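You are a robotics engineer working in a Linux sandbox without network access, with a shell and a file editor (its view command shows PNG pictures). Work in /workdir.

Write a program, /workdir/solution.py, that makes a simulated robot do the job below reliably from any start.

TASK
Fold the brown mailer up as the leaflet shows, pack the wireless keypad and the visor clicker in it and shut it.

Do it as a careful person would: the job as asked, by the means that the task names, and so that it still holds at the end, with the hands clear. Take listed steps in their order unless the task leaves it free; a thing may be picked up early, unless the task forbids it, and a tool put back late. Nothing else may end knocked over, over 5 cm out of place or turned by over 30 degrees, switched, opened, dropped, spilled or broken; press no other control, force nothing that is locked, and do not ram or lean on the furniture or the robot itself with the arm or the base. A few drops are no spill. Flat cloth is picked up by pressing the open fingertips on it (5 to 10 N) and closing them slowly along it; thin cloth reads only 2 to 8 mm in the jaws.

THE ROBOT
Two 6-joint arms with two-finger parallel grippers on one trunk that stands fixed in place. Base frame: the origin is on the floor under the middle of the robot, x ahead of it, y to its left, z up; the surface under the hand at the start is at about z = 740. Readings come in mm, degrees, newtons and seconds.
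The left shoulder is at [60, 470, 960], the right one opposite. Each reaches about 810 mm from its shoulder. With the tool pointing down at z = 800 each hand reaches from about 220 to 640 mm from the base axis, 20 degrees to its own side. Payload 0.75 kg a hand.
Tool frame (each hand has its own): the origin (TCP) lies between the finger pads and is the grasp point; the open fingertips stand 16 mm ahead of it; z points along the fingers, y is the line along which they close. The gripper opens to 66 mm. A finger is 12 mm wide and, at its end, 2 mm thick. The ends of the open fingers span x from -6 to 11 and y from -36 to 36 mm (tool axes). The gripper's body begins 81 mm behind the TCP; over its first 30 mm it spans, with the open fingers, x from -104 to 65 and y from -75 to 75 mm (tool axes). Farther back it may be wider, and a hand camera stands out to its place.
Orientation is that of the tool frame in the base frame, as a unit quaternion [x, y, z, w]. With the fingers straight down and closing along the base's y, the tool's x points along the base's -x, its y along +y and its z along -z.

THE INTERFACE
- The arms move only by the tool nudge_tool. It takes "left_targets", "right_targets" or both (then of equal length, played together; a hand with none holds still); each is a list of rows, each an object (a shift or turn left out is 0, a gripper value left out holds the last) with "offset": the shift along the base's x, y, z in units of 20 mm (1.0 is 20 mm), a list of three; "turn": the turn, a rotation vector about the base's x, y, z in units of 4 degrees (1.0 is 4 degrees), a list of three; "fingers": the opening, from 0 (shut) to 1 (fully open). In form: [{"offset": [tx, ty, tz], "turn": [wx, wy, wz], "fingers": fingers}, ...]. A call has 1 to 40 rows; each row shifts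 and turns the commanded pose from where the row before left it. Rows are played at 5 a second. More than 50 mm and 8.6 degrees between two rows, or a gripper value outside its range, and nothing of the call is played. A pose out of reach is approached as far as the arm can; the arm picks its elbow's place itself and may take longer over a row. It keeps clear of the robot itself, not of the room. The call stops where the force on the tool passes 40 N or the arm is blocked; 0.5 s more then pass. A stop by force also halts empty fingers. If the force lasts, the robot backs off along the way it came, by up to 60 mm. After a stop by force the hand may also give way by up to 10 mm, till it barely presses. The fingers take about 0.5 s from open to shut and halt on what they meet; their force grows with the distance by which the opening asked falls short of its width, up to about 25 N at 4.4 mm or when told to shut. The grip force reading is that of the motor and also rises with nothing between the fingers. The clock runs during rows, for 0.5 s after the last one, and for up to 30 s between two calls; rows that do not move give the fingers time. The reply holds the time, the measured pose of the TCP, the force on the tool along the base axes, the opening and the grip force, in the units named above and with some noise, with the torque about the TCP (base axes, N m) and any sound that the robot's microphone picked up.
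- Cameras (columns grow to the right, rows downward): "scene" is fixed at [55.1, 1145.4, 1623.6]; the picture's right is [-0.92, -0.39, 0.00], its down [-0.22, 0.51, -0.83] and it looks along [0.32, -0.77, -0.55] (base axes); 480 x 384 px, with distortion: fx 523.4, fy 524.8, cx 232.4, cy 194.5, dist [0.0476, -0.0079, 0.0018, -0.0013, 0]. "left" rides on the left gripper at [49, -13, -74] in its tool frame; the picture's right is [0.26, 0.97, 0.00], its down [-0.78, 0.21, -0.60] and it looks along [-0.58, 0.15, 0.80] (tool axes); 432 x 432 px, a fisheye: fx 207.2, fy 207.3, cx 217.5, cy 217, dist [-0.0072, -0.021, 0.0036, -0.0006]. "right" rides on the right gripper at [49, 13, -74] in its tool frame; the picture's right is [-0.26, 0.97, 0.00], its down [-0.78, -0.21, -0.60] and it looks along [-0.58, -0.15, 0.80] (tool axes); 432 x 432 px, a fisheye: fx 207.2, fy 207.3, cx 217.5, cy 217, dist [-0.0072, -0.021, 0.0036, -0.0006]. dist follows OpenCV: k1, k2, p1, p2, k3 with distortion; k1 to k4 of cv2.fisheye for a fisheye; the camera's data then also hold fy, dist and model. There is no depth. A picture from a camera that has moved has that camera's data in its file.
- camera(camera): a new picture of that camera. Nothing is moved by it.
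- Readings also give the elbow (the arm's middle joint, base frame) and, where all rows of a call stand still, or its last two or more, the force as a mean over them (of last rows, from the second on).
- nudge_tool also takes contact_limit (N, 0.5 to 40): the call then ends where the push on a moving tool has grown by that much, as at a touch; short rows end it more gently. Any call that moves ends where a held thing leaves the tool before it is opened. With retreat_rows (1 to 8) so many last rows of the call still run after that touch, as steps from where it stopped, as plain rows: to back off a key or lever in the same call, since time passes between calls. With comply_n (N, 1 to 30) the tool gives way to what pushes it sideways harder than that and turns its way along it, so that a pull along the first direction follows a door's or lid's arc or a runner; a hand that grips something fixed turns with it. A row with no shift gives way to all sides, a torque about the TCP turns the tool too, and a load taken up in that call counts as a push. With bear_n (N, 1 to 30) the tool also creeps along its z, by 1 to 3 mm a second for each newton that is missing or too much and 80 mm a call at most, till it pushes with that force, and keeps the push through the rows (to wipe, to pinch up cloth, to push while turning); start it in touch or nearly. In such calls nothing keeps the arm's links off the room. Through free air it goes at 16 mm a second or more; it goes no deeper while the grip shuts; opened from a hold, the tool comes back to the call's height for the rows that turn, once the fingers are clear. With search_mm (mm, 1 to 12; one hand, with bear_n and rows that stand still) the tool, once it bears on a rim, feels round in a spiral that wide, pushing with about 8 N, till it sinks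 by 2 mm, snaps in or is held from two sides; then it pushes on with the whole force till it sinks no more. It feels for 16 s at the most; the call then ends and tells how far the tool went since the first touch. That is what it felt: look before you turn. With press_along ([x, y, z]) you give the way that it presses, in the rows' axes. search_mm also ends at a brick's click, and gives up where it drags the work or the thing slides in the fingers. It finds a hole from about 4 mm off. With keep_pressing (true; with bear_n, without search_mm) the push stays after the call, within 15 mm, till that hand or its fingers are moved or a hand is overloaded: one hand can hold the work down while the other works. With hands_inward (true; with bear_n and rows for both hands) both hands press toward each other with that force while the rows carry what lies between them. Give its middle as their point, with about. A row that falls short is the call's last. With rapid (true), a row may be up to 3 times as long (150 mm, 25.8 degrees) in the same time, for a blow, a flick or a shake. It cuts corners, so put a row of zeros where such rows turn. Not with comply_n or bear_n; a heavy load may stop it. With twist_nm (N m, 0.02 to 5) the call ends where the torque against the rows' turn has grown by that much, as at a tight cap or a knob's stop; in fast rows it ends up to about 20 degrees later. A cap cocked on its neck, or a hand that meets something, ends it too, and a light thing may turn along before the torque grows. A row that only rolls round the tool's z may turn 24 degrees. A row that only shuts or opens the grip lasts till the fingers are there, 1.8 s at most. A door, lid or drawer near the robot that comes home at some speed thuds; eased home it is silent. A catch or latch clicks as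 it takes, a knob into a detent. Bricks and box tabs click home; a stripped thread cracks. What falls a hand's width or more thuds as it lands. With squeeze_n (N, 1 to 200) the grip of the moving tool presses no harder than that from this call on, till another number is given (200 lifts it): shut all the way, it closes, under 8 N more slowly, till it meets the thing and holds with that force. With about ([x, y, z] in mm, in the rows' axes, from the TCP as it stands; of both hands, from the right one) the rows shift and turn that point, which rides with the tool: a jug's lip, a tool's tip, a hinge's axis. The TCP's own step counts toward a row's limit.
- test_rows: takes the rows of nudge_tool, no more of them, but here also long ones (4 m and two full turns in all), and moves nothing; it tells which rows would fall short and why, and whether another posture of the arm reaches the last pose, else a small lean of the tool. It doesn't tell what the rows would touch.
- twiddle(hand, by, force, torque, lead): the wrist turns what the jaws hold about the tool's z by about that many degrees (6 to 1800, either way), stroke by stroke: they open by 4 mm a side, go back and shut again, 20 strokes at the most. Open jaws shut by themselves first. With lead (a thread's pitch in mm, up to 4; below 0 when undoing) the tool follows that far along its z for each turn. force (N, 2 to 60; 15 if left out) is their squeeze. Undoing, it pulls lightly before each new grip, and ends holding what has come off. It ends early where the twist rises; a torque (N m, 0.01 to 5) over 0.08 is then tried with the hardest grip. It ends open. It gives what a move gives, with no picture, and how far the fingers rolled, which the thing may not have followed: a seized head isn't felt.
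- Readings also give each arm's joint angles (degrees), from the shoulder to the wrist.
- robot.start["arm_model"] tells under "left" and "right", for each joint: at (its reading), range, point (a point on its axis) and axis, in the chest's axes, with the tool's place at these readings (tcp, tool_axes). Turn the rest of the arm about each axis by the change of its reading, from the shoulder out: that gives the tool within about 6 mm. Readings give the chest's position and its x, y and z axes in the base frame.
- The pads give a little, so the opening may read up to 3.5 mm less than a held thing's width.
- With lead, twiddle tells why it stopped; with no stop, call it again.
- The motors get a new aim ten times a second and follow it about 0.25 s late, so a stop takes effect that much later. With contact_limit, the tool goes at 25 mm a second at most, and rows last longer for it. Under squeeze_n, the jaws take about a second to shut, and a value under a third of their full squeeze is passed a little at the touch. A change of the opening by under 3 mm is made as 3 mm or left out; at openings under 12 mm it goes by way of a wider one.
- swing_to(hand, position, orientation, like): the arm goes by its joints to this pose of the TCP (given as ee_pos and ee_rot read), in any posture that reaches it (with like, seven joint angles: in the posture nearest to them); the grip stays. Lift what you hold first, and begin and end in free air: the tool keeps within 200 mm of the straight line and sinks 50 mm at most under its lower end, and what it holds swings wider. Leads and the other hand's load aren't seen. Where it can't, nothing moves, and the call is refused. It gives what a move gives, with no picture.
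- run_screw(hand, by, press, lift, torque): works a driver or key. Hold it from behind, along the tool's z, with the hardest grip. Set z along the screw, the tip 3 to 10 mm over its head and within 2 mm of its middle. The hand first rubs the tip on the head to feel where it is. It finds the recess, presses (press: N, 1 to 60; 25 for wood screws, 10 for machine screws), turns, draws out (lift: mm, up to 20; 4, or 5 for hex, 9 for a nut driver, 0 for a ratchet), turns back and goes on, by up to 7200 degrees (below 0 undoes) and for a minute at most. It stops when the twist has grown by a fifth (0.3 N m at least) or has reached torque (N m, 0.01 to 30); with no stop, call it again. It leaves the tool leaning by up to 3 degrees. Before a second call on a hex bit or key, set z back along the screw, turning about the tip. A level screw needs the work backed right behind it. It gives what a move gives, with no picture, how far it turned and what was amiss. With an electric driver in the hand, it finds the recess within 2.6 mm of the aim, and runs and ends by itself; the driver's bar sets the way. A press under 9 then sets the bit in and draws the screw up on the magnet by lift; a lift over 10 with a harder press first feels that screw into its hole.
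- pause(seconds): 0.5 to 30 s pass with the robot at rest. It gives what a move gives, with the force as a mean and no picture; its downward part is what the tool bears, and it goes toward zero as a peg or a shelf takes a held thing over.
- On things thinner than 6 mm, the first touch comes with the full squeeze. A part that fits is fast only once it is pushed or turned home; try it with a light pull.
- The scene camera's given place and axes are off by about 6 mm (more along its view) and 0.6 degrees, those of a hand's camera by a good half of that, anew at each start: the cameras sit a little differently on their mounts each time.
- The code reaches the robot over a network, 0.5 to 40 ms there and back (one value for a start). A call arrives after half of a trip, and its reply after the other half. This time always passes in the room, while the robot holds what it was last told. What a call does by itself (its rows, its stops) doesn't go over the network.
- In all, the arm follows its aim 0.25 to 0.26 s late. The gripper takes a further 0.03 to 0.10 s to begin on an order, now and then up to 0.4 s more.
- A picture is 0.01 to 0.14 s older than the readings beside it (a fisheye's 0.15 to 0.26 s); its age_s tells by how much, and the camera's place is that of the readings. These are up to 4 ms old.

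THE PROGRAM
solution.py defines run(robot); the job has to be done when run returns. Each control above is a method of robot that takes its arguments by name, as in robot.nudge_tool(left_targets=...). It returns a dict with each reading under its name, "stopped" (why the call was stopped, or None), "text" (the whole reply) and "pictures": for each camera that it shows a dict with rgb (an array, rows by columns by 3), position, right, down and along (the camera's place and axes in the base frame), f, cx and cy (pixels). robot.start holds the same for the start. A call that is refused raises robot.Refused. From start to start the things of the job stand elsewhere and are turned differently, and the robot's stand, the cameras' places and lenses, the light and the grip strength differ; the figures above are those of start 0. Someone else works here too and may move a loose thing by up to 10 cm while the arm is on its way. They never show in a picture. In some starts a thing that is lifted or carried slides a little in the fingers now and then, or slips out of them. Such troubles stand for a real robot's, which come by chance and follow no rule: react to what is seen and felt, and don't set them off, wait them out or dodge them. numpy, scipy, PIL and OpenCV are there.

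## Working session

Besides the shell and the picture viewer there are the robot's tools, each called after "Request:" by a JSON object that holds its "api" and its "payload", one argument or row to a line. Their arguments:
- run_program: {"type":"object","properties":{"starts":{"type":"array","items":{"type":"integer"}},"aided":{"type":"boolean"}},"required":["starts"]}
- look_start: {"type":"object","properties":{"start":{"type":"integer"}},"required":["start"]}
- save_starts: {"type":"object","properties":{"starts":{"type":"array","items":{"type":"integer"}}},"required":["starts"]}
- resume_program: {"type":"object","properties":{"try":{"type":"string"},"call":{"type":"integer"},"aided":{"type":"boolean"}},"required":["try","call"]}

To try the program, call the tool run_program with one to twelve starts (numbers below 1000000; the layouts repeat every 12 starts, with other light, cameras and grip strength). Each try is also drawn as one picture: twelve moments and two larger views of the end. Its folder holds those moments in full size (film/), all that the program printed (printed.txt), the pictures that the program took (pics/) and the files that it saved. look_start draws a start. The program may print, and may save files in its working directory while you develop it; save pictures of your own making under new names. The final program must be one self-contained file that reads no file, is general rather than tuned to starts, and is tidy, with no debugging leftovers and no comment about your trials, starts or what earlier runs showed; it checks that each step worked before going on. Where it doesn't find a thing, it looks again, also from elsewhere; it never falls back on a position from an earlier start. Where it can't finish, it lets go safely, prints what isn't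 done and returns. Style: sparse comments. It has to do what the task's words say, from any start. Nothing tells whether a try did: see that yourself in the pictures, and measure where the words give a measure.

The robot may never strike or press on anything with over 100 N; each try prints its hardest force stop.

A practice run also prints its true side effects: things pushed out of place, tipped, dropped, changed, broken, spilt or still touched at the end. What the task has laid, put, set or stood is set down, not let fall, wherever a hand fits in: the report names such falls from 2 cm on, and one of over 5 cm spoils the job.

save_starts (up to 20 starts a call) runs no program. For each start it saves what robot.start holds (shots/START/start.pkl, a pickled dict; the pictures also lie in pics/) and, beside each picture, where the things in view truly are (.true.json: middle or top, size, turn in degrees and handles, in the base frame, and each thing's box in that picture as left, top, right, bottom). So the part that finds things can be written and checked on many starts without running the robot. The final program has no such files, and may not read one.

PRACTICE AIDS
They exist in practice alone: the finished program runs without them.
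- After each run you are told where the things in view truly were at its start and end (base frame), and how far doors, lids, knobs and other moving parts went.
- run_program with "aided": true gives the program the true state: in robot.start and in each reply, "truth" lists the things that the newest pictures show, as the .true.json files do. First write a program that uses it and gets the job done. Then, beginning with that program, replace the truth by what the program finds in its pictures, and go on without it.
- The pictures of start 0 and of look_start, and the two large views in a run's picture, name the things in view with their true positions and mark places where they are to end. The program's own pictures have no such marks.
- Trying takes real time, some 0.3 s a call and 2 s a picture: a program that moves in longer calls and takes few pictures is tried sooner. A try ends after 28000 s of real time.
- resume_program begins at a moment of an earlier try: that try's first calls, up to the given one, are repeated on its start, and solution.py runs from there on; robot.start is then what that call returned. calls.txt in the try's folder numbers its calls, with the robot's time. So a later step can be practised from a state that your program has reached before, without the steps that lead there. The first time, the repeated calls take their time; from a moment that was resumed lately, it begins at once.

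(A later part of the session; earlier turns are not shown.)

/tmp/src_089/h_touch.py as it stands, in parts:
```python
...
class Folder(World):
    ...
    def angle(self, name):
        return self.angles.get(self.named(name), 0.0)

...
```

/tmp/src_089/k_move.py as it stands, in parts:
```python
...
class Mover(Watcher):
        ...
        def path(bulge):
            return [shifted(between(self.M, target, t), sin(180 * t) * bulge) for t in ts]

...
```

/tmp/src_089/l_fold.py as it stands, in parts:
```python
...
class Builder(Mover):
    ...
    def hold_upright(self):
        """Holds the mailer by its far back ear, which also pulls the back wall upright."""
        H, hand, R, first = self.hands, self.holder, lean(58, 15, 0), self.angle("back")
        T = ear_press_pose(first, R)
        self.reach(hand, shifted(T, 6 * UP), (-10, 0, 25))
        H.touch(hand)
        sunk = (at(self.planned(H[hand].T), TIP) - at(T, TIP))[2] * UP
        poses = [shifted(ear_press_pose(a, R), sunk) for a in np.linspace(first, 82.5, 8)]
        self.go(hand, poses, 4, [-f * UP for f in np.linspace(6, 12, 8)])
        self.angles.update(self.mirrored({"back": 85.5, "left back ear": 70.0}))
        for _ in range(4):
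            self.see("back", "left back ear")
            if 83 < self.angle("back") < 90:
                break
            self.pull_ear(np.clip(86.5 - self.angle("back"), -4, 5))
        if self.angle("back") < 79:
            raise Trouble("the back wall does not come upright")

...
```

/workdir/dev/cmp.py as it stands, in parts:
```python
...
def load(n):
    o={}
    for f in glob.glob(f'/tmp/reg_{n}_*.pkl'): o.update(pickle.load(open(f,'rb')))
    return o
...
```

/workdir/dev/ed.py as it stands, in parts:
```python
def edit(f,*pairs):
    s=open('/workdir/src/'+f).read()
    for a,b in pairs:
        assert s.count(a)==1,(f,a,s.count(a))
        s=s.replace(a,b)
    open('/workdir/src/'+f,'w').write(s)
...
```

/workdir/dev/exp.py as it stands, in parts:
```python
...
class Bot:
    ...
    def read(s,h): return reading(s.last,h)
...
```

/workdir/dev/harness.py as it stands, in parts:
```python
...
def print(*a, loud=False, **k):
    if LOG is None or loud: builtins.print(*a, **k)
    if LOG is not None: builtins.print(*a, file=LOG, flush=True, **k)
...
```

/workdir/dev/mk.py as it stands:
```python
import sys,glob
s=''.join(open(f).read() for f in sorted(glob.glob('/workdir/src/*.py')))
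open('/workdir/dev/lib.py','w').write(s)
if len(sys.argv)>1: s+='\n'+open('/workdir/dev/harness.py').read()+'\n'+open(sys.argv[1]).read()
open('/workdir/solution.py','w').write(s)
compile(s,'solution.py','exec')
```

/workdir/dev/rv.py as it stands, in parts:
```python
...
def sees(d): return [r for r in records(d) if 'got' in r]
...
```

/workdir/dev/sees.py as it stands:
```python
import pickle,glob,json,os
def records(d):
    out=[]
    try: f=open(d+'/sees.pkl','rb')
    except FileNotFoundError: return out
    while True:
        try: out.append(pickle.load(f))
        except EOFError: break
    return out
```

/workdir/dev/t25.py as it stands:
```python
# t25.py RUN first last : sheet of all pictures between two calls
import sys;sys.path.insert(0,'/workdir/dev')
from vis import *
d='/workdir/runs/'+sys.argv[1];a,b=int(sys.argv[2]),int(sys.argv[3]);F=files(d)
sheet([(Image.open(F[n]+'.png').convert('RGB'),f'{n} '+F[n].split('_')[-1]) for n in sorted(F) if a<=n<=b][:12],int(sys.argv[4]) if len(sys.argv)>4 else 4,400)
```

View /workdir/v/a.png

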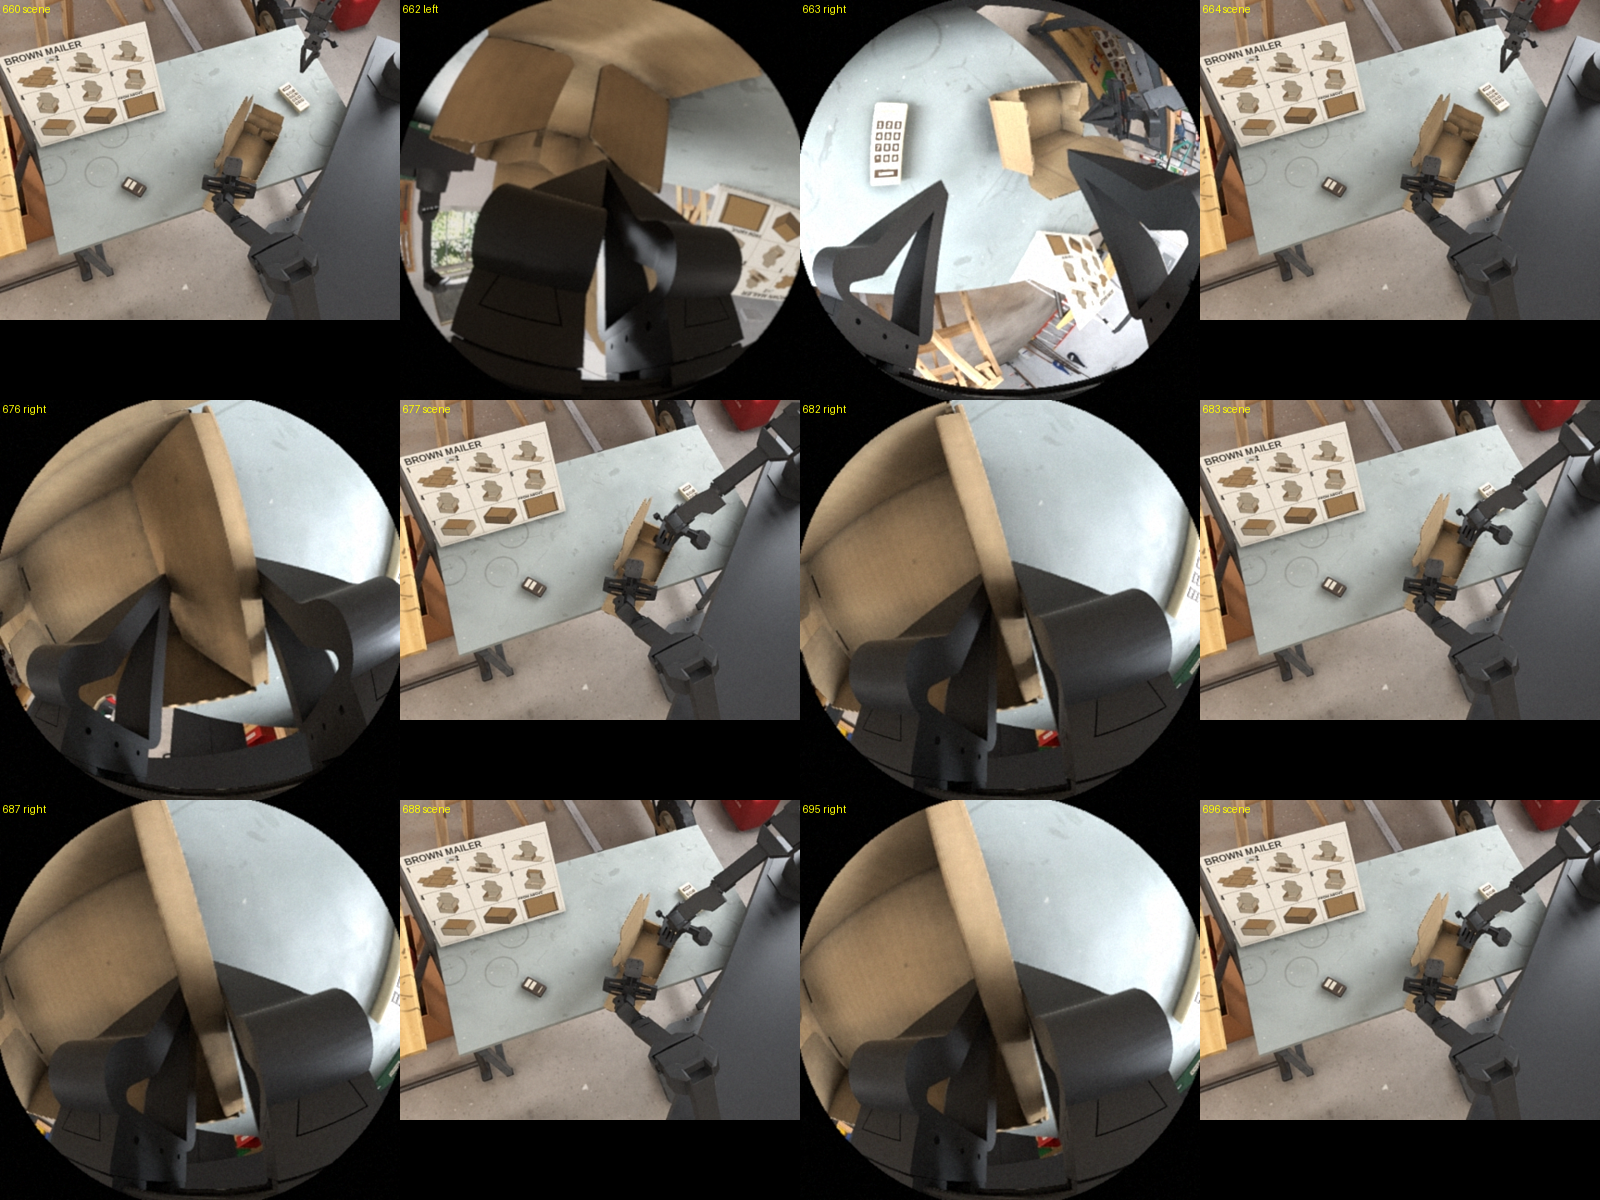

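```bash
cd /workdir; cat > dev/t49.py <<'E'
import sys;sys.path.insert(0,'/workdir/dev')
from vis import *
import pickle
def recs(d):
    f=open(d+'/sees.pkl','rb')
    while True:
        try: yield pickle.load(f)
        except EOFError: return
rows=[]
for d in sorted(sum([glob.glob('/workdir/runs/'+a) for a in sys.argv[1:]],[])):
    R=list(recs(d));i=next((k for k,r in enumerate(R) if r['tag']=='u5'),None)
    if i is None: continue
    H=[r for r in R[:i] if r['tag']=='hold_upright'];c=next(r for r in R[i:] if r['tag']=='close');g=lambda r,*n:[round(r['stale'].get(k,-99)) for k in n]
    nx=[r['tag'] for r in R[i:i+5]]
    D=inv(H[-1]['trueM'])@R[i]['trueM'];F=inv(H[-1]['trueM'])@H[-1]['got'][0]
    rows.append((g(H[-1],'back')[0],os.path.basename(d)[:3]+d[-4:],len(H),'pre',g(H[-1],'back','right back ear','right front ear','front','right outer','right top','right inner'),'u5',g(R[i],'back','right outer','right top','right inner'),'close',g(c,'back','right top','right inner'),'moved',np.round(D[:2,3]),'fit',np.round(F[:2,3]),' '.join(t for t in nx if t[0]=='S')))
for r in sorted(rows,key=lambda r:r[0]): print(*r[1:])
E
timeout 300 python3 dev/t49.py '089_*' '088_*' '082_*' '080_*' '079_*' | tr -s ' '; grep -n "^ROLL" -B3 -A28 src/h_touch.py
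```

```text
079t111 1 pre [85, 82, 85, 89, 50, 36, 16] u5 [91, 89, 96, 49] close [91, 69, 111] moved [0. 2.] fit [1. 1.] S10 S15 S200
079t119 3 pre [85, 85, 87, 89, 50, 36, 16] u5 [83, 88, 81, 67] close [83, 73, 107] moved [-4. 1.] fit [-0. 0.] S10 S15 S200
082t134 3 pre [85, 84, 86, 88, 50, 36, 15] u5 [89, 88, 84, 63] close [83, 77, 103] moved [-4. 2.] fit [-1. 1.] S10
082t135 1 pre [85, 82, 87, 88, 50, 37, 16] u5 [84, 89, 91, 56] close [83, 75, 105] moved [-4. 1.] fit [0. 1.] S10
082t139 2 pre [85, 85, 87, 88, 51, 37, 8] u5 [89, 89, 98, 49] close [86, 67, 113] moved [-3. 1.] fit [0. 0.] S10
088t210 2 pre [85, 82, 88, 87, 50, 38, 8] u5 [83, 88, 87, 59] close [83, 69, 111] moved [-5. 3.] fit [0. 1.] S10 S15 S200
089t298 3 pre [85, 83, 88, 85, 50, 39, 6] u5 [89, 87, 71, 76] close [89, 69, 111] moved [-7. 2.] fit [0. 0.] S10 S15 S200
079t109 2 pre [86, 85, 84, 88, 50, 41, 4] u5 [90, 89, 96, 49] close [87, 70, 110] moved [1. 2.] fit [2. 0.] S10
079t116 1 pre [86, 85, 88, 85, 51, 38, 4] u5 [85, 90, 93, 52] close [83, 69, 111] moved [-3. 1.] fit [ 1. -0.] S10 S15
079t118 3 pre [86, 85, 89, 86, 50, 35, 16] u5 [79, 89, 58, 89] close [80, 58, 121] moved [-7. 1.] fit [-1. -0.] S10 S15 S200
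080t124 1 pre [86, 84, 87, 89, 50, 36, 13] u5 [89, 90, 99, 46] close [89, 68, 112] moved [-2. 1.] fit [ 2. -0.] S10
080t126 3 pre [86, 83, 88, 87, 50, 38, 4] u5 [87, 90, 98, 46] close [87, 69, 111] moved [-3. 1.] fit [2. 0.] S10
082t138 1 pre [86, 84, 88, 88, 51, 39, 4] u5 [90, 90, 99, 45] close [90, 71, 102] moved [-1. 1.] fit [2. 0.] S10
082t141 1 pre [86, 83, 86, 88, 50, 36, 16] u5 [90, 89, 98, 48] close [87, 81, 100] moved [-3. 1.] fit [2. 0.] 
082t142 1 pre [86, 83, 88, 86, 50, 40, 7] u5 [86, 90, 98, 46] close [87, 70, 110] moved [-5. 2.] fit [-0. -0.] S10
089t218 3 pre [86, 85, 86, 89, 51, 39, 7] u5 [91, 90, 98, 48] close [86, 69, 111] moved [-3. 1.] fit [-1. 0.] S10
079t113 3 pre [87, 85, 88, 87, 50, 37, 11] u5 [84, 89, 90, 57] close [84, 68, 112] moved [-5. 1.] fit [3. 0.] S10
079t115 2 pre [87, 84, 87, 89, 50, 38, 7] u5 [85, 89, 94, 50] close [83, 71, 109] moved [-1. 1.] fit [0. 0.] S10
080t123 1 pre [87, 84, 90, 84, 50, 38, 4] u5 [86, 90, 98, 48] close [86, 69, 111] moved [-5. 1.] fit [-0. -0.] S10
088t218 2 pre [87, 85, 88, 88, 50, 35, 16] u5 [91, 89, 96, 50] close [91, 69, 111] moved [-5. 2.] fit [0. 0.] S10
089t220 2 pre [87, 84, 88, 88, 50, 40, 7] u5 [91, 90, 99, 45] close [91, 70, 110] moved [-1. 1.] fit [3. 0.] S10
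079t110 2 pre [88, 85, 86, 89, 50, 38, 3] u5 [84, 88, 92, 53] close [83, 71, 109] moved [-5. 1.] fit [0. 1.] S10
080t127 1 pre [88, 85, 87, 89, 51, 38, 6] u5 [88, 90, 99, 43] close [88, 68, 112] moved [-2. 1.] fit [ 1. -1.] S10
080t131 1 pre [88, 86, 87, 89, 51, 38, 4] u5 [90, 90, 99, 47] close [90, 69, 111] moved [-4. 1.] fit [ 2. -0.] S10
082t136 1 pre [88, 85, 87, 89, 50, 37, 13] u5 [91, 90, 98, 45] close [91, 81, 86] moved [-3. 1.] fit [ 0. -1.] S10 S15
082t143 1 pre [88, 85, 88, 88, 51, 37, 10] u5 [91, 90, 99, 46] close [91, 73, 107] moved [-1. -0.] fit [ 3. -1.] S10
088t225 2 pre [88, 85, 86, 89, 50, 38, 8] u5 [91, 90, 99, 46] close [86, 70, 110] moved [-3. 1.] fit [ 1. -0.] S10
088t233 3 pre [88, 84, 88, 87, 50, 38, 6] u5 [87, 90, 99, 45] close [87, 69, 111] moved [-2. -0.] fit [ 1. -0.] S10
088t247 2 pre [88, 85, 88, 88, 50, 38, 9] u5 [90, 90, 99, 44] close [90, 70, 110] moved [-1. 1.] fit [2. 0.] S10
088t299 1 pre [88, 85, 88, 87, 50, 37, 10] u5 [91, 90, 99, 45] close [91, 80, 88] moved [0. 1.] fit [ 2. -0.] S10
089t143 1 pre [88, 85, 88, 85, 51, 38, 2] u5 [91, 90, 99, 48] close [91, 81, 100] moved [-1. -0.] fit [ 3. -0.] 
089t210 1 pre [88, 85, 88, 85, 50, 36, 14] u5 [88, 90, 98, 45] close [88, 69, 111] moved [-2. 1.] fit [0. 0.] S10
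089t223 1 pre [88, 85, 88, 88, 51, 38, 3] u5 [91, 90, 99, 48] close [91, 71, 110] moved [-4. 1.] fit [ 1. -1.] S10
089t247 1 pre [88, 84, 88, 88, 50, 37, 8] u5 [90, 90, 99, 44] close [90, 72, 109] moved [0. 0.] fit [ 2. -1.] S10
089t252 1 pre [88, 85, 87, 89, 50, 38, 4] u5 [91, 90, 99, 46] close [88, 80, 100] moved [-2. -0.] fit [ 0. -0.] 
089t287 1 pre [88, 85, 87, 89, 50, 37, 9] u5 [90, 90, 99, 45] close [89, 76, 104] moved [-3. 1.] fit [2. 0.] S10
079t108 1 pre [89, 85, 85, 88, 50, 39, 8] u5 [90, 90, 99, 48] close [85, 80, 100] moved [-2. 1.] fit [0. 0.] 
079t112 1 pre [89, 86, 87, 89, 50, 37, 6] u5 [86, 90, 99, 46] close [84, 71, 110] moved [-6. 1.] fit [1. 0.] S10
079t114 1 pre [89, 86, 87, 86, 51, 38, 14] u5 [88, 90, 98, 45] close [86, 69, 111] moved [-1. -0.] fit [2. 0.] S10
079t117 1 pre [89, 85, 87, 88, 50, 36, 15] u5 [85, 89, 95, 48] close [84, 68, 112] moved [-5. 1.] fit [ 0. -0.] S10
080t120 1 pre [89, 86, 88, 85, 50, 38, 5] u5 [90, 90, 98, 47] close [82, 68, 112] moved [0. 0.] fit [-0. 0.] S10
080t125 1 pre [89, 85, 88, 85, 50, 36, 14] u5 [91, 90, 98, 49] close [91, 81, 100] moved [-4. -0.] fit [ 1. -0.] 
080t128 1 pre [89, 86, 85, 88, 50, 36, 16] u5 [90, 90, 98, 45] close [90, 71, 109] moved [-2. 1.] fit [ 1. -1.] S10
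080t129 2 pre [89, 85, 84, 87, 50, 36, 15] u5 [90, 90, 98, 46] close [90, 72, 108] moved [-2. 2.] fit [-0. 1.] S10
082t133 1 pre [89, 86, 87, 88, 50, 40, 5] u5 [91, 90, 99, 45] close [91, 69, 111] moved [-0. 1.] fit [ 1. -1.] S10
082t137 1 pre [89, 86, 88, 88, 51, 39, 6] u5 [91, 90, 99, 46] close [91, 70, 110] moved [-2. 1.] fit [1. 1.] S10
082t140 1 pre [89, 86, 87, 88, 51, 38, 3] u5 [90, 90, 99, 46] close [87, 81, 100] moved [-5. 1.] fit [1. 1.] 
088t132 1 pre [89, 86, 88, 88, 50, 36, 14] u5 [89, 89, 98, 48] close [87, 70, 110] moved [-3. -0.] fit [-0. 0.] S10
088t226 1 pre [89, 86, 87, 87, 50, 38, 8] u5 [89, 90, 99, 44] close [87, 69, 111] moved [-4. 0.] fit [0. 0.] S10
088t285 1 pre [89, 86, 87, 88, 51, 36, 15] u5 [84, 89, 91, 54] close [85, 71, 109] moved [-6. 2.] fit [0. 0.] S10
089t221 1 pre [89, 86, 88, 87, 51, 38, 7] u5 [90, 89, 98, 49] close [90, 73, 108] moved [-2. 1.] fit [ 1. -1.] S10
089t236 1 pre [89, 85, 89, 85, 51, 35, 16] u5 [88, 89, 96, 52] close [88, 70, 110] moved [-7. 2.] fit [ 2. -0.] S10
089t278 1 pre [89, 86, 87, 88, 50, 35, 18] u5 [83, 88, 87, 60] close [82, 68, 112] moved [-4. 2.] fit [0. 0.] S10 S15 S200
080t121 1 pre [90, 86, 87, 88, 49, 37, 14] u5 [85, 89, 94, 52] close [83, 78, 102] moved [-4. 2.] fit [0. 1.] S10
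080t122 2 pre [90, 87, 87, 89, 50, 38, 6] u5 [88, 90, 99, 45] close [85, 68, 112] moved [-4. 2.] fit [0. 1.] S10
080t130 1 pre [90, 87, 86, 88, 50, 37, 13] u5 [90, 90, 99, 45] close [88, 73, 107] moved [-2. 1.] fit [ 1. -0.] S10
088t266 2 pre [90, 86, 89, 85, 50, 38, 9] u5 [86, 90, 98, 48] close [83, 78, 103] moved [-5. 1.] fit [1. 0.] S10
233-# The side wall's three creases, the tool's tilt, and the room left behind the outer wall.
234-RAISE = np.array([(0, 2, 10, 30), (15, 6, 25, 30), (45, 6, 25, 33), (70, 6, 25, 36), (90, 6, 25, 40)], float)
235-CURL = np.array([(50, 4, 24, 48), (90, 6, 30, 45), (91, 14, 40, 42), (90, 45, 45, 38), (75, 70, 45, 34)], float)
236:ROLL = np.array([(50, 42, 18, 14, 40), (68, 55, 30, 14, 22), (88, 75, 32, 12, 1), (90, 86, 36, 6, -3),
237-                 (90, 88, 48, 0, -3), (90, 90, 56, -5, 1)], float)
238-
239-
240-def side_angles(row):
241-    return dict(zip(SIDE_CREASES, row))
242-
243-
244-def edge_height(row):
245-    return np.dot((60.8, 7, 58.7), sin(np.cumsum(row[:3])))
246-
247-
248-def inner_face(row):
249-    return arc_point(0, (1, 0, 0), sum(row[:3]) + 90, 1)
250-
251-
252-def curl_pose(rise, top, inner, tilt, r=None, slant=0.0, roll=90.0, y=0.0):
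253-    """The shut hand with its leading finger on the inner wall: on its face at a radius, or else behind its edge."""
254-    F, R = unfold(np.eye(4), side_angles((rise, top, inner)))["right inner"], rot(1, tilt) @ rot(0, slant) @ lean(0, 180, roll)
255-    out = R[:, 1] * np.sign(R[0, 1])
256-    if r:
257-        lead = at(F, (156.3 + r, y, 0))
258-    else:
259-        lead = arc_point(at(F, (156.3, y, CARD / 2)), (1, 0, 0), *behind_edge(rise + top + inner, 58.7, tilt - 21, 13))
260-    lead += out * 2 * (out @ F[:3, 2] < 0)
261-    lead[2] = max(lead[2], 5)
262-    return tip_at(lead, R)
263-
264-
```

```bash
cd /workdir; cat > dev/t50.py <<'E'
import sys;sys.path.insert(0,'/workdir/dev')
from vis import *
import pickle
f=open('/workdir/runs/'+sys.argv[1]+'/sees.pkl','rb')
while True:
    try: r=pickle.load(f)
    except EOFError: break
    if int(sys.argv[2])<=r['n']<=int(sys.argv[3]):
        A=r['got'][1] if 'got' in r else r['angles'];K=('back','right outer','right top','right inner','right back ear')
        print(r['n'],r['tag'],[round(A.get(k,0)) for k in K],'true',[round(r['stale'].get(k,0)) for k in K],[k for k in K if k not in r['true']])
E
python3 dev/t50.py 089_start298 700 830; grep -E "^(7[3-9][0-9]) " runs/089_start298/forces.txt | cut -c1-220 | awk '{print $1,$2,$NF}' | tr '\n' ';' | cut -c1-2500; timeout 200 python3 dev/t25.py 089_start298 730 800
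```

```text
702 S200 [86, 90, 72, 108, 86] true [83, 90, 71, 109, 90] []
714 side_wall [83, 91, 71, 119, 86] true [83, 90, 69, 109, 90] ['right outer', 'right back ear']
717 failed [83, 91, 71, 119, 86] true [83, 90, 69, 109, 90] ['right outer', 'right back ear']
723 recover [83, 91, 62, 128, 86] true [83, 90, 69, 109, 90] ['right outer', 'right back ear']
732 recover [82, 91, 76, 114, 85] true [83, 90, 69, 109, 90] ['back']
749 hold_upright [90, 50, 48, 116, 75] true [92, 90, 69, 109, 88] ['right outer', 'right top', 'right inner']
753 hold_upright [92, 49, 47, 116, 74] true [92, 90, 69, 109, 88] ['right outer', 'right top', 'right inner']
757 hold_upright [90, 49, 47, 116, 73] true [90, 90, 69, 109, 86] ['right outer', 'right top', 'right inner']
766 u5 [90, 90, 72, 108, 73] true [81, 88, 43, 105, 89] []
770 close [90, 90, 72, 108, 73] true [81, 90, 58, 121, 90] ['back']
775 S10 [90, 90, 72, 108, 73] true [81, 90, 61, 119, 90] ['back']
783 S15 [90, 90, 72, 108, 73] true [81, 90, 61, 118, 90] ['back']
789 S200 [90, 90, 72, 108, 73] true [82, 90, 61, 118, 90] []
800 side_wall [77, 51, 35, 64, 73] true [75, 86, 28, 71, 83] ['right outer']
803 failed [77, 51, 35, 64, 73] true [75, 86, 28, 71, 83] ['right outer', 'right back ear']
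809 recover [76, 50, 43, 55, 73] true [75, 86, 28, 71, 83] ['right outer', 'right back ear']
818 recover [75, 50, 37, 63, 74] true [75, 51, 28, 71, 83] ['back']
733 1201 hold_upright>reach>grip>send>play;734 1206 reach>travel>run>send>play;735 1207 move>follow>run>send>play;736 1208 hold_upright>reach>settle>send>play;737 1209 hold_upright>reach>settle>send>play;738 1210 touch>follow>run>send>play;739 1210 touch>follow>run>send>play;740 1211 touch>follow>run>send>play;741 1212 touch>follow>run>send>play;742 1213 touch>follow>run>send>play;743 1213 touch>follow>run>send>play;744 1214 touch>follow>run>send>play;745 1215 touch>follow>run>send>play;746 1217 hold_upright>go>run>send>play;750 1220 pull_ear>go>run>send>play;754 1222 pull_ear>go>run>send>play;758 1224 pull_ear>go>run>send>play;759 1232 reach>travel>run>send>play;760 1234 move>follow>run>send>play;761 1235 roll_side>reach>settle>send>play;762 1242 roll_side>go>run>send>play;763 1246 attempt>side_wall>roll_side>wait>wait;764 1251 attempt>side_wall>roll_side>wait>wait;767 1253 roll_side>go>run>send>play;768 1254 side_wall>seat_side>grip>send>play;771 1256 side_wall>seat_side>grip>send>play;772 1258 seat_side>go>run>send>play;773 1259 attempt>side_wall>seat_side>wait>wait;776 1260 side_wall>seat_side>press>send>play;777 1262 side_wall>seat_side>grip>send>play;778 1263 pull_ear>go>run>send>play;779 1265 side_wall>seat_side>grip>send>play;780 1266 seat_side>go>run>send>play;781 1268 attempt>side_wall>seat_side>wait>wait;784 1269 side_wall>seat_side>press>send>play;785 1270 side_wall>seat_side>grip>send>play;786 1271 seat_side>go>run>send>play;787 1273 attempt>side_wall>seat_side>wait>wait;790 1274 side_wall>seat_side>press>send>play;791 1276 side_wall>seat_side>grip>send>play;792 1278 seat_side>go>run>send>play;793 1287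 look_from>travel>run>send>play;794 1288 park>look_from>grip>send>play;795 1292 look_from>travel>run>send>play;797 1295 look_from>travel>run>send>play;
```

View /workdir/v/a.png

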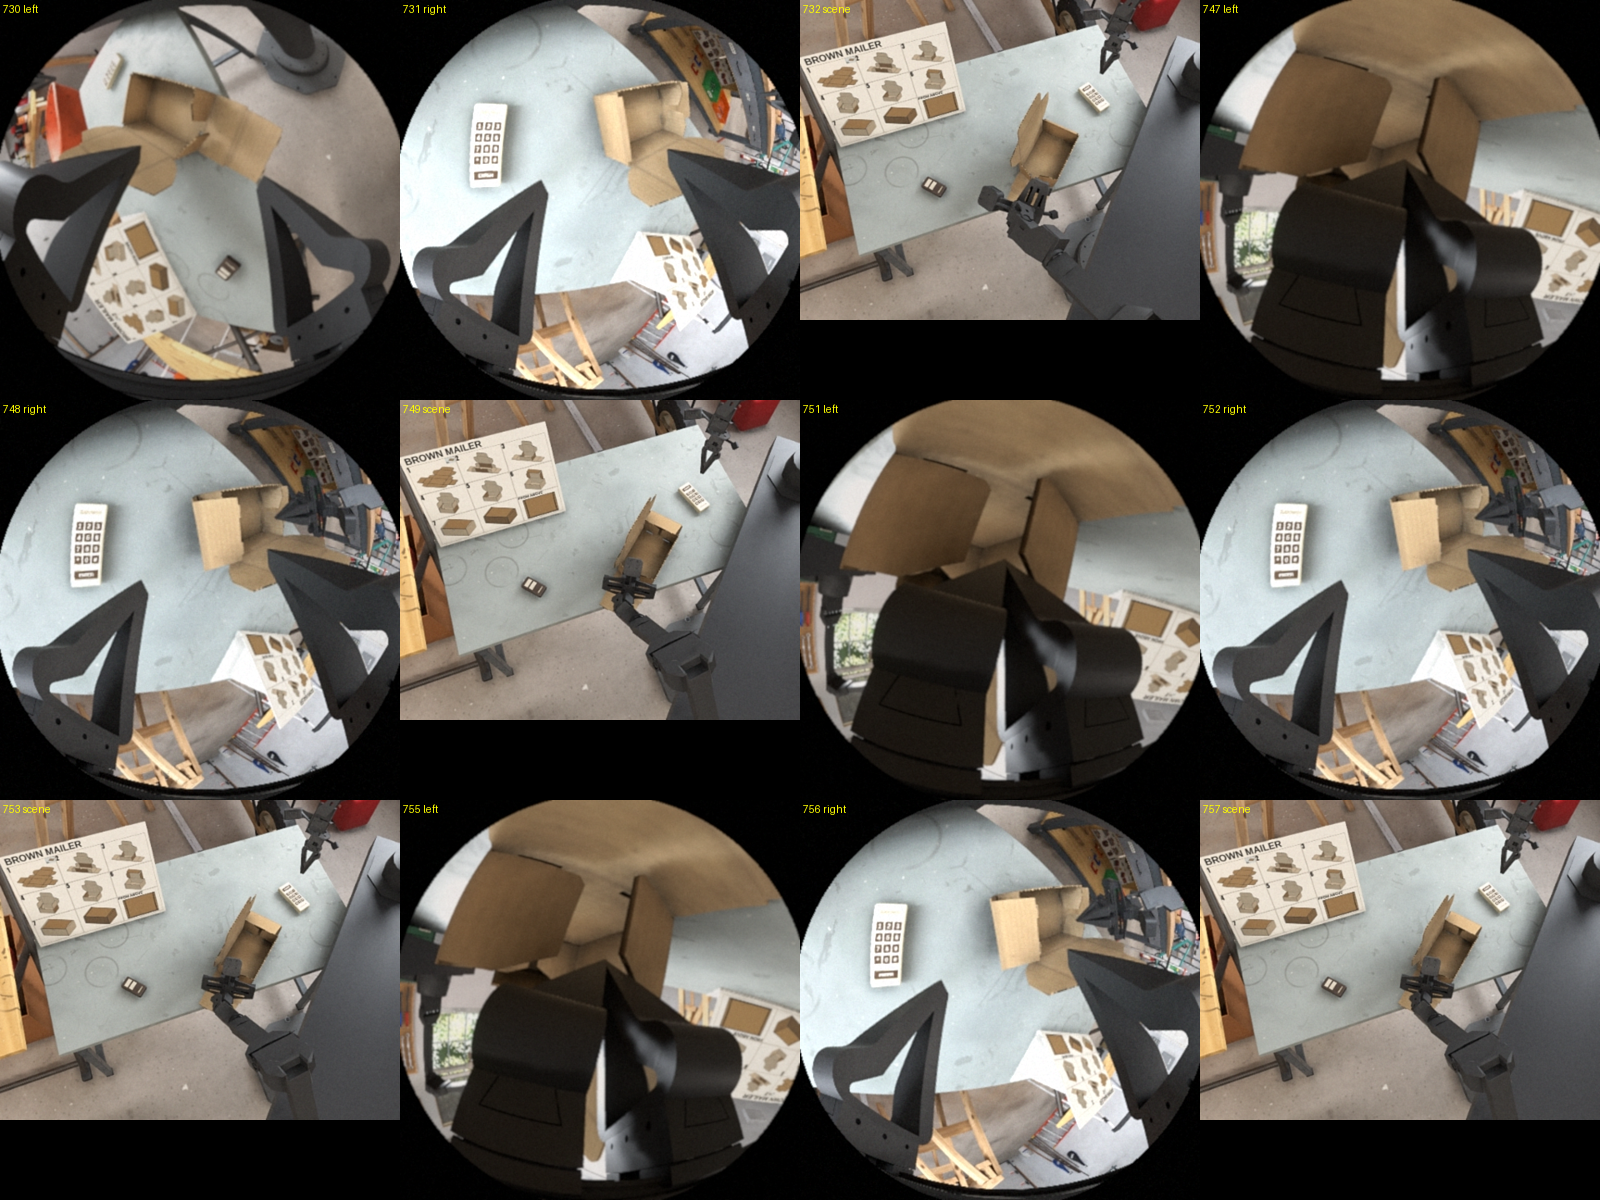

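```bash
cd /workdir; python3 - <<'E'
exec(open('dev/ed.py').read())
edit('l_fold.py',('if 83 < self.angle("back") < 90:','if 87 < self.angle("back") < 91:'),("np.clip(86.5 - self","np.clip(89 - self"))
E
for s in 252 287; do grep -B7 -A6 "^Trying" runs/089_start$s/log.txt | cut -c1-220; done; for d in runs/089_start*; do echo $(basename $d) $(grep -c "hooked" $d/log.txt) $(grep "^calibrated" $d/log.txt | awk '{print $(NF-2),$(NF-1)"/"$NF}') $(grep "^spot" $d/log.txt) $(grep "packed" $d/log.txt | grep -v "are packed" | awk '{printf "%s %.0f %.0f | ", substr($2,1,1), $3, $4}'); done; python3 dev/t49.py '089_*' '088_*' '082_*' '080_*' '079_*' >/dev/null; grep -h "hold_upright" runs/08[0289]_*/log.txt | sed 's/.*upright://; s/box=[^ ]*//; s/[LR][a-z]*=[-0-9/]*//g; s/OFF//' | awk '{$NF="";print}' | sort | uniq -c | sort -k2 | head -50
```

```text
item keypad [ 542.3 -347.4    0.3] 0.88
[224] make_room: box=385,-22,-91 Ltop=1 Rtop=1 | saw  0.70  
MARK 1 call 224 t 419 cpu 54
[238] back_wall: box=385,-23,-91 | saw  0.65  
  hook z 1.5 in -0.7 up -2.5 6.3
[258] lift: box=385,-24,-92 back=6 lid=-2 Rwing=-1 | saw back=6 Rbe=-1 0.63  
  [272] ODD stopped in row 7 (left hand): the force on the tool passed its limit at 40 N (the readings are from after the stop); the commanded pose is now the measured one
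Trying to raise the back wall: a hand is blocked
   ^ at 272 ['back_wall', 'go', 'run', 'send', 'play', 'lose_track']
[275] failed: box=370,-22,-96 back=93 front=1 lid=0 Rbe=6 | r tip [72.6 21.4 43.9] aim [72.6 21.4 43.9] F [ 2.5 -3.   5.1] w 30.4
[284] recover: box=343,-18,-111 back=62 Rwing=1 | saw back=65 Rbe=7 0.67  
[296] recover: box=342,-18,-111 Ltop=0 | saw back=57 Rbe=6 0.76  
slide [-125.    0.    3.] [ 70. -10.   3.] (0, 0)
  slid [array([-4.1, -0.4, -0.1]), array([ 1.8, -2. , -0. ])]
  grips at [-0.2 -1.5 -1.9]
aside keypad (554, -236, 0) (0, 0, 0)
blank [242.4 118.6] -87.8 scene 189 0.97
item clicker [350.  333.1  41. ] 0.97
item keypad [ 556.2 -315.5 -180. ] 0.58
slide [-112.   85.    3.] [112.  85.   3.] (0, 0)
  [129] ODD stopped in row 7 (left hand): the force on the tool passed its limit at 40 N (the readings are from after the stop); the commanded pose is now the measured one
Trying to bring the mailer within reach: a hand is blocked
   ^ at 129 ['make_room', 'slide', 'run', 'send', 'play', 'lose_track']
[132] failed: box=253,69,-88 | r tip [162.9  92.3   7.3] aim [162.9  92.3   7.3] F [ 6.  -3.5  1. ] w 0.0
spot [378. -34.] -89.0
blank [255.2  71.1] -87.8 scene 192 0.97
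item clicker [350.  333.1  40.9] 0.97
item keypad [ 556.4 -315.2 -179.6] 0.55
089_start143 4 0.23 5/8 0.33 20/26 spot [378. -40.] -89.0 c -22 9 | c -23 -26 | k 6 30 |
089_start210 4 0.24 7/8 0.3 25/26 spot [386. -22.] -91.0 c -24 10 | c -26 -30 | k 3 26 |
089_start218 2 0.24 8/8 0.32 25/26 spot [390. -22.] -91.0 c -21 11 | c -22 -22 | k 7 26 |
089_start220 4 0.24 7/8 0.3 25/26 spot [386. -22.] -91.0 c -25 10 | c -25 -21 | k 6 24 | k 7 29 |
089_start221 3 0.23 8/8 0.28 26/26 spot [386. -22.] -91.0 c -24 13 | c -26 -20 | k 8 26 |
089_start223 3 0.24 7/8 0.3 25/26 spot [386. -22.] -91.0 c -27 11 | c -29 -29 | k 3 28 |
089_start236 4 0.21 7/8 0.26 24/26 spot [386. -10.] -91.0 c -23 10 | c -24 -25 | k 7 27 |
089_start247 4 0.26 7/8 0.32 25/26 spot [386. -22.] -91.0 c -24 10 | c -25 -29 | k 6 22 | k 6 28 |
089_start252 4 0.26 8/8 0.3 26/26 spot [386. -22.] -91.0 c -23 9 | c -23 -25 | k 9 26 |
089_start278 3 0.25 8/8 0.34 26/26 spot [390. -22.] -91.0 c -23 14 | c -22 -28 | k 6 25 | k 6 29 |
089_start287 4 0.24 5/8 0.3 22/26 spot [378. -34.] -89.0 spot [378. -34.] -89.0 c -24 11 | c -25 -24 | k 6 24 | k 7 29 |
089_start298 2 0.23 8/8 0.29 26/26 spot [390. -34.] -91.0
      1 TILT 1 back=92 | saw back=90 
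      3 back=85 | saw back=85 
      2 back=85 | saw back=86 
      1 back=86 | saw back=85 
      2 back=86 | saw back=86 
      4 back=86 | saw back=87 
      2 back=87 | saw back=87 
      1 back=87 | saw back=88 
      1 back=87 | saw back=89 
      1 back=88 tuck=0 | saw back=89 
      1 back=88 | saw back=87 
      6 back=88 | saw back=88 
      6 back=88 | saw back=89 
      1 back=89 | saw back=88 
      8 back=89 | saw back=89 
      1 back=89 | saw back=89 0.58 
      3 back=89 | saw back=90 
      1 back=89 | saw back=91 
     10 back=90 | saw back=90 
      2 back=90 | saw back=91 
      1 back=91 | saw back=90 
      1 back=91 | saw back=91 
      1 back=91 | saw back=92 
      1 back=92 lid=0 | saw back=92 
      3 back=92 | saw back=91 
      4 back=92 | saw back=92 
      1 back=92 | saw back=93 
      1 | saw back=90 
      3 | saw back=91 
      2 | saw back=92 
```

```bash
cd /workdir; sed -i 's/if 87 < self.angle("back") < 91:/if 87 < self.angle("back") < 90.5:/; s/np.clip(89 - self/np.clip(88.5 - self/' src/l_fold.py; cat runs/07[6-9]_start*/log.txt runs/08*_start*/log.txt | grep "^Trying" | sort | uniq -c | sort -rn; cat > dev/t51.py <<'E'
import sys;sys.path.insert(0,'/workdir/dev')
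from vis import *
import pickle
# item jumps in truth between consecutive records while not being handled
for d in sorted(sum([glob.glob('/workdir/runs/'+a) for a in sys.argv[1:]],[])):
    try: f=open(d+'/sees.pkl','rb')
    except OSError: continue
    last={};out=[]
    while True:
        try: r=pickle.load(f)
        except EOFError: break
        for k,t in r['items'].items():
            c=np.array(t['centre'][:2])
            if k in last and norm(c-last[k])>12 and r['tag'] not in ('put_in','see_inside','drawn','make_room','wing','tuck','shut'): out.append(f"{r['n']} {r['tag']} {k.split()[1]} {last[k]}->{c}")
            last[k]=c
    if out: print(os.path.basename(d),out)
E
timeout 300 python3 dev/t51.py '079_*' '08*' | cut -c1-330
```

```text
     11 Trying to bring the mailer within reach: a hand is blocked
     10 Trying to roll the right side wall in: the right side wall does not lock
      6 Trying to roll the right side wall in: the right hand has no room
      6 Trying to raise the back wall: the right arm cannot reach
      6 Trying to pack the clicker: the clicker is not to be seen
      6 Trying to fold the left wing: the left wing does not stay bent
      6 Trying to find the things: the flat mailer is not to be seen
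      6 Trying to bring the mailer within reach: the hands cannot slide the mailer
      5 Trying to shut the lid: the left hand is held back
      5 Trying to roll the right side wall in: the right side wall does not stay up
      5 Trying to pack the keypad: the keypad is not to be seen
      5 Trying to pack the clicker: the left hand has no room
      5 Trying to fold the right wing: the left hand finds no free way
      1 Trying to turn the right ears in: the right front ear does not stay in
      1 Trying to shut the lid: the lid does not go down
      1 Trying to roll the right side wall in: the right side wall does not lift
      1 Trying to roll the right side wall in: the mailer is not to be seen
      1 Trying to raise the front wall: a hand is blocked
      1 Trying to raise the back wall: the back wall does not stay up
      1 Trying to raise the back wall: a hand is blocked
      1 Trying to pack the keypad: the right hand does not feel what it is to press
      1 Trying to pack the keypad: the keypad is not in the box
      1 Trying to pack the keypad: the keypad has slipped out of the fingers
      1 Trying to pack the clicker: the left hand does not feel what it is to press
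      1 Trying to fold the right wing: the right wing does not stay bent
079_start109 ['921 failed keypad [ 246. -273.]->[ 296. -323.]']
080_start123 ['764 failed clicker [663. 124.]->[657.  58.]']
080_start130 ['1092 move_to keypad [412. -40.]->[424. -43.]']
088_start218 ['894 failed clicker [628. 277.]->[1123. 1001.]']
```

```bash
cd /workdir; ls; ls src dev | head -100; grep -n "def hold_upright" -A40 src/l_fold.py | head -80
```

```text
dev
pics
runs
shots
solution.py
src
start0
tools_truth.py
v
dev:
__pycache__
base.py
cal1.py
cal19.pkl
cal2.py
cal55.pkl
cmp.py
cu.py
dry.py
e1.py
e10.py
e11.py
e12.py
e13.py
e14.py
e15.py
e16.py
e17.py
e18.py
e2.py
e3.py
e4.py
e5.py
e5_walls.py
e6.py
e7.py
e8.py
e9.py
ed.py
exp.py
ff.py
final.py
fit0.py
fk.py
fr1.py
g1.py
g2.py
harness.py
harness_old.py
hk.py
hk2.py
hk3.py
hu.py
keys.py
kin.py
lg.py
lib.py
map.py
mk.py
off.py
pp.py
ps.py
r1.py
r2.py
rank.py
reg.py
rv.py
s2.py
sd.py
sees.py
sheet.py
st.py
sv.py
t1.py
t10.py
t11.py
t12.py
t13.py
t14.py
t15.py
t16.py
t17.py
t18.py
t19.py
t2.py
t20.py
t21.py
t22.py
t23.py
t24.py
t25.py
t26.py
t3.py
t4.py
t40.py
t41.py
t42.py
t43.py
t44.py
t45.py
t46.py
t47.py
t48.py
t49.py
t5.py
t50.py
t51.py
t6.py
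t7.py
221:    def hold_upright(self):
222-        """Holds the mailer by its far back ear, which also pulls the back wall upright."""
223-        H, hand, R, first = self.hands, self.holder, lean(58, 15, 0), self.angle("back")
224-        T = ear_press_pose(first, R)
225-        self.reach(hand, shifted(T, 6 * UP), (-10, 0, 25))
226-        H.touch(hand)
227-        sunk = (at(self.planned(H[hand].T), TIP) - at(T, TIP))[2] * UP
228-        poses = [shifted(ear_press_pose(a, R), sunk) for a in np.linspace(first, 82.5, 8)]
229-        self.go(hand, poses, 4, [-f * UP for f in np.linspace(6, 12, 8)])
230-        self.angles.update(self.mirrored({"back": 85.5, "left back ear": 70.0}))
231-        for _ in range(4):
232-            self.see("back", "left back ear")
233-            if 87 < self.angle("back") < 90.5:
234-                break
235-            self.pull_ear(np.clip(88.5 - self.angle("back"), -4, 5))
236-        if self.angle("back") < 79:
237-            raise Trouble("the back wall does not come upright")
238-
239-    def pull_ear(self, degrees):
240-        """Moves the hand on the ear on round the back wall's crease."""
241-        T = self.planned(self.hands[self.holder].target)
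242-        self.go(self.holder, [shifted(T, np.cross((np.radians(degrees), 0, 0), at(T, TIP) - (0, HALF_Y, 0)))], 4, [-12 * UP])
243-
244-    def roll_side(self):
245-        """Rolls the inner wall over the ears and brings it against the outer one."""
246-        hand, (rise, top, inner) = self.worker, self.side
247-        if top + inner < 85:
248-            first = min(np.interp(sum(self.side) + 15, ROLL[:, :3].sum(1), np.arange(len(ROLL))), 1.9)
249-            steps = [roll_pose(*self.side, 14, 40)] + [roll_pose(*row_at(ROLL, u)) for u in np.linspace(first, 5, 18)[1:]]
250-            back = -28 * inner_face(self.side) + 15 * UP
251-        else:  # a wall that has sprung back is first pushed upright from outside
252-            steps = [(shove_pose((HALF_X, -8, 0), (1, 0, 0), (12, -90), a, WALL + 6, 12 + (90 - a) / 7, 12), 66.0)
253-                     for a in np.linspace(rise - 9, 92, 8)]
254-            steps += [roll_pose(*row) for row in np.linspace((90, top, inner - 8, 12, -3), ROLL[-1], 7)]
255-            back = -50 * steps[0][0][:3, 2]
256-            if not self.locked:
257-                self.pull_ear(9)
258-        poses, openings = zip(*steps)
259-        self.reach(hand, shifted(poses[0], 0.3 * back), 0.7 * back, openings[0])
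260-        self.go(hand, poses, 6, None, openings)
261-        self.angles.update(self.mirrored(side_angles((90, 72, 108))))
```

```bash
cd /workdir; python3 dev/mk.py; timeout 500 python3 dev/dry.py 80 120,122 2>&1 | tail -30; python3 dev/final.py; wc solution.py; cp solution.py /tmp/final_090.py; rm -rf /tmp/src_090; cp -r src /tmp/src_090
```

```text
  slid [array([-0.,  0., -0.]), array([-0., -0., -0.])]
-- 1 bring the mailer within reach ok=True t=70 calls=42 pics=21 cpu=8.9
  hook z 7.0 in -2.0 up -2.0 6.3
-- 2 raise the back wall ok=True t=138 calls=68 pics=27 cpu=1.1
  hook z 7.0 in -2.0 up -2.0 6.3
-- 3 raise the front wall ok=True t=226 calls=99 pics=35 cpu=1.4
-- 4 turn the left ears in ok=True t=291 calls=124 pics=41 cpu=0.9
-- 5 turn the right ears in ok=True t=364 calls=153 pics=47 cpu=1.1
  hook z 7.0 in -2.0 up -12.0 3.6
-- 6 roll the right side wall in ok=True t=538 calls=226 pics=67 cpu=2.4
  choose left (8, 0, 20) 1.9
  hook z 7.0 in -2.0 up -12.0 3.6
-- 7 roll the left side wall in ok=True t=761 calls=320 pics=83 cpu=3.9
-- 8 bring the box near ok=True t=789 calls=332 pics=85 cpu=0.4
draw clicker [-84.9  84.9   0. ] (30, 0, 0)
  grips at [-0.  0. -0.]
  packed clicker -23.999999999999996 8.0
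  packed clicker -24.0 -25.0
-- 9 pack the clicker ok=True t=856 calls=369 pics=95 cpu=1.2
  grips at [-0. -0. -0.]
  packed keypad 6.000000000000007 20.0
  packed keypad 6.000000000000007 27.0
-- 10 pack the keypad ok=True t=916 calls=399 pics=104 cpu=0.7
-- 11 fold the left wing ok=True t=971 calls=417 pics=109 cpu=1.1
  choose left ((6, -3), 25, 14, 193) 5.5
  tuck grip 0.0
-- 12 fold the tuck ok=True t=1033 calls=441 pics=113 cpu=1.3
-- 13 fold the right wing ok=True t=1068 calls=453 pics=116 cpu=0.6
  choose left (-35, 63, -24, -45) 3.9
-- 14 shut the lid ok=True t=1166 calls=509 pics=123 cpu=8.4
lines 2582 longest 139 over 140: 0
  2582  16083 125318 solution.py
```

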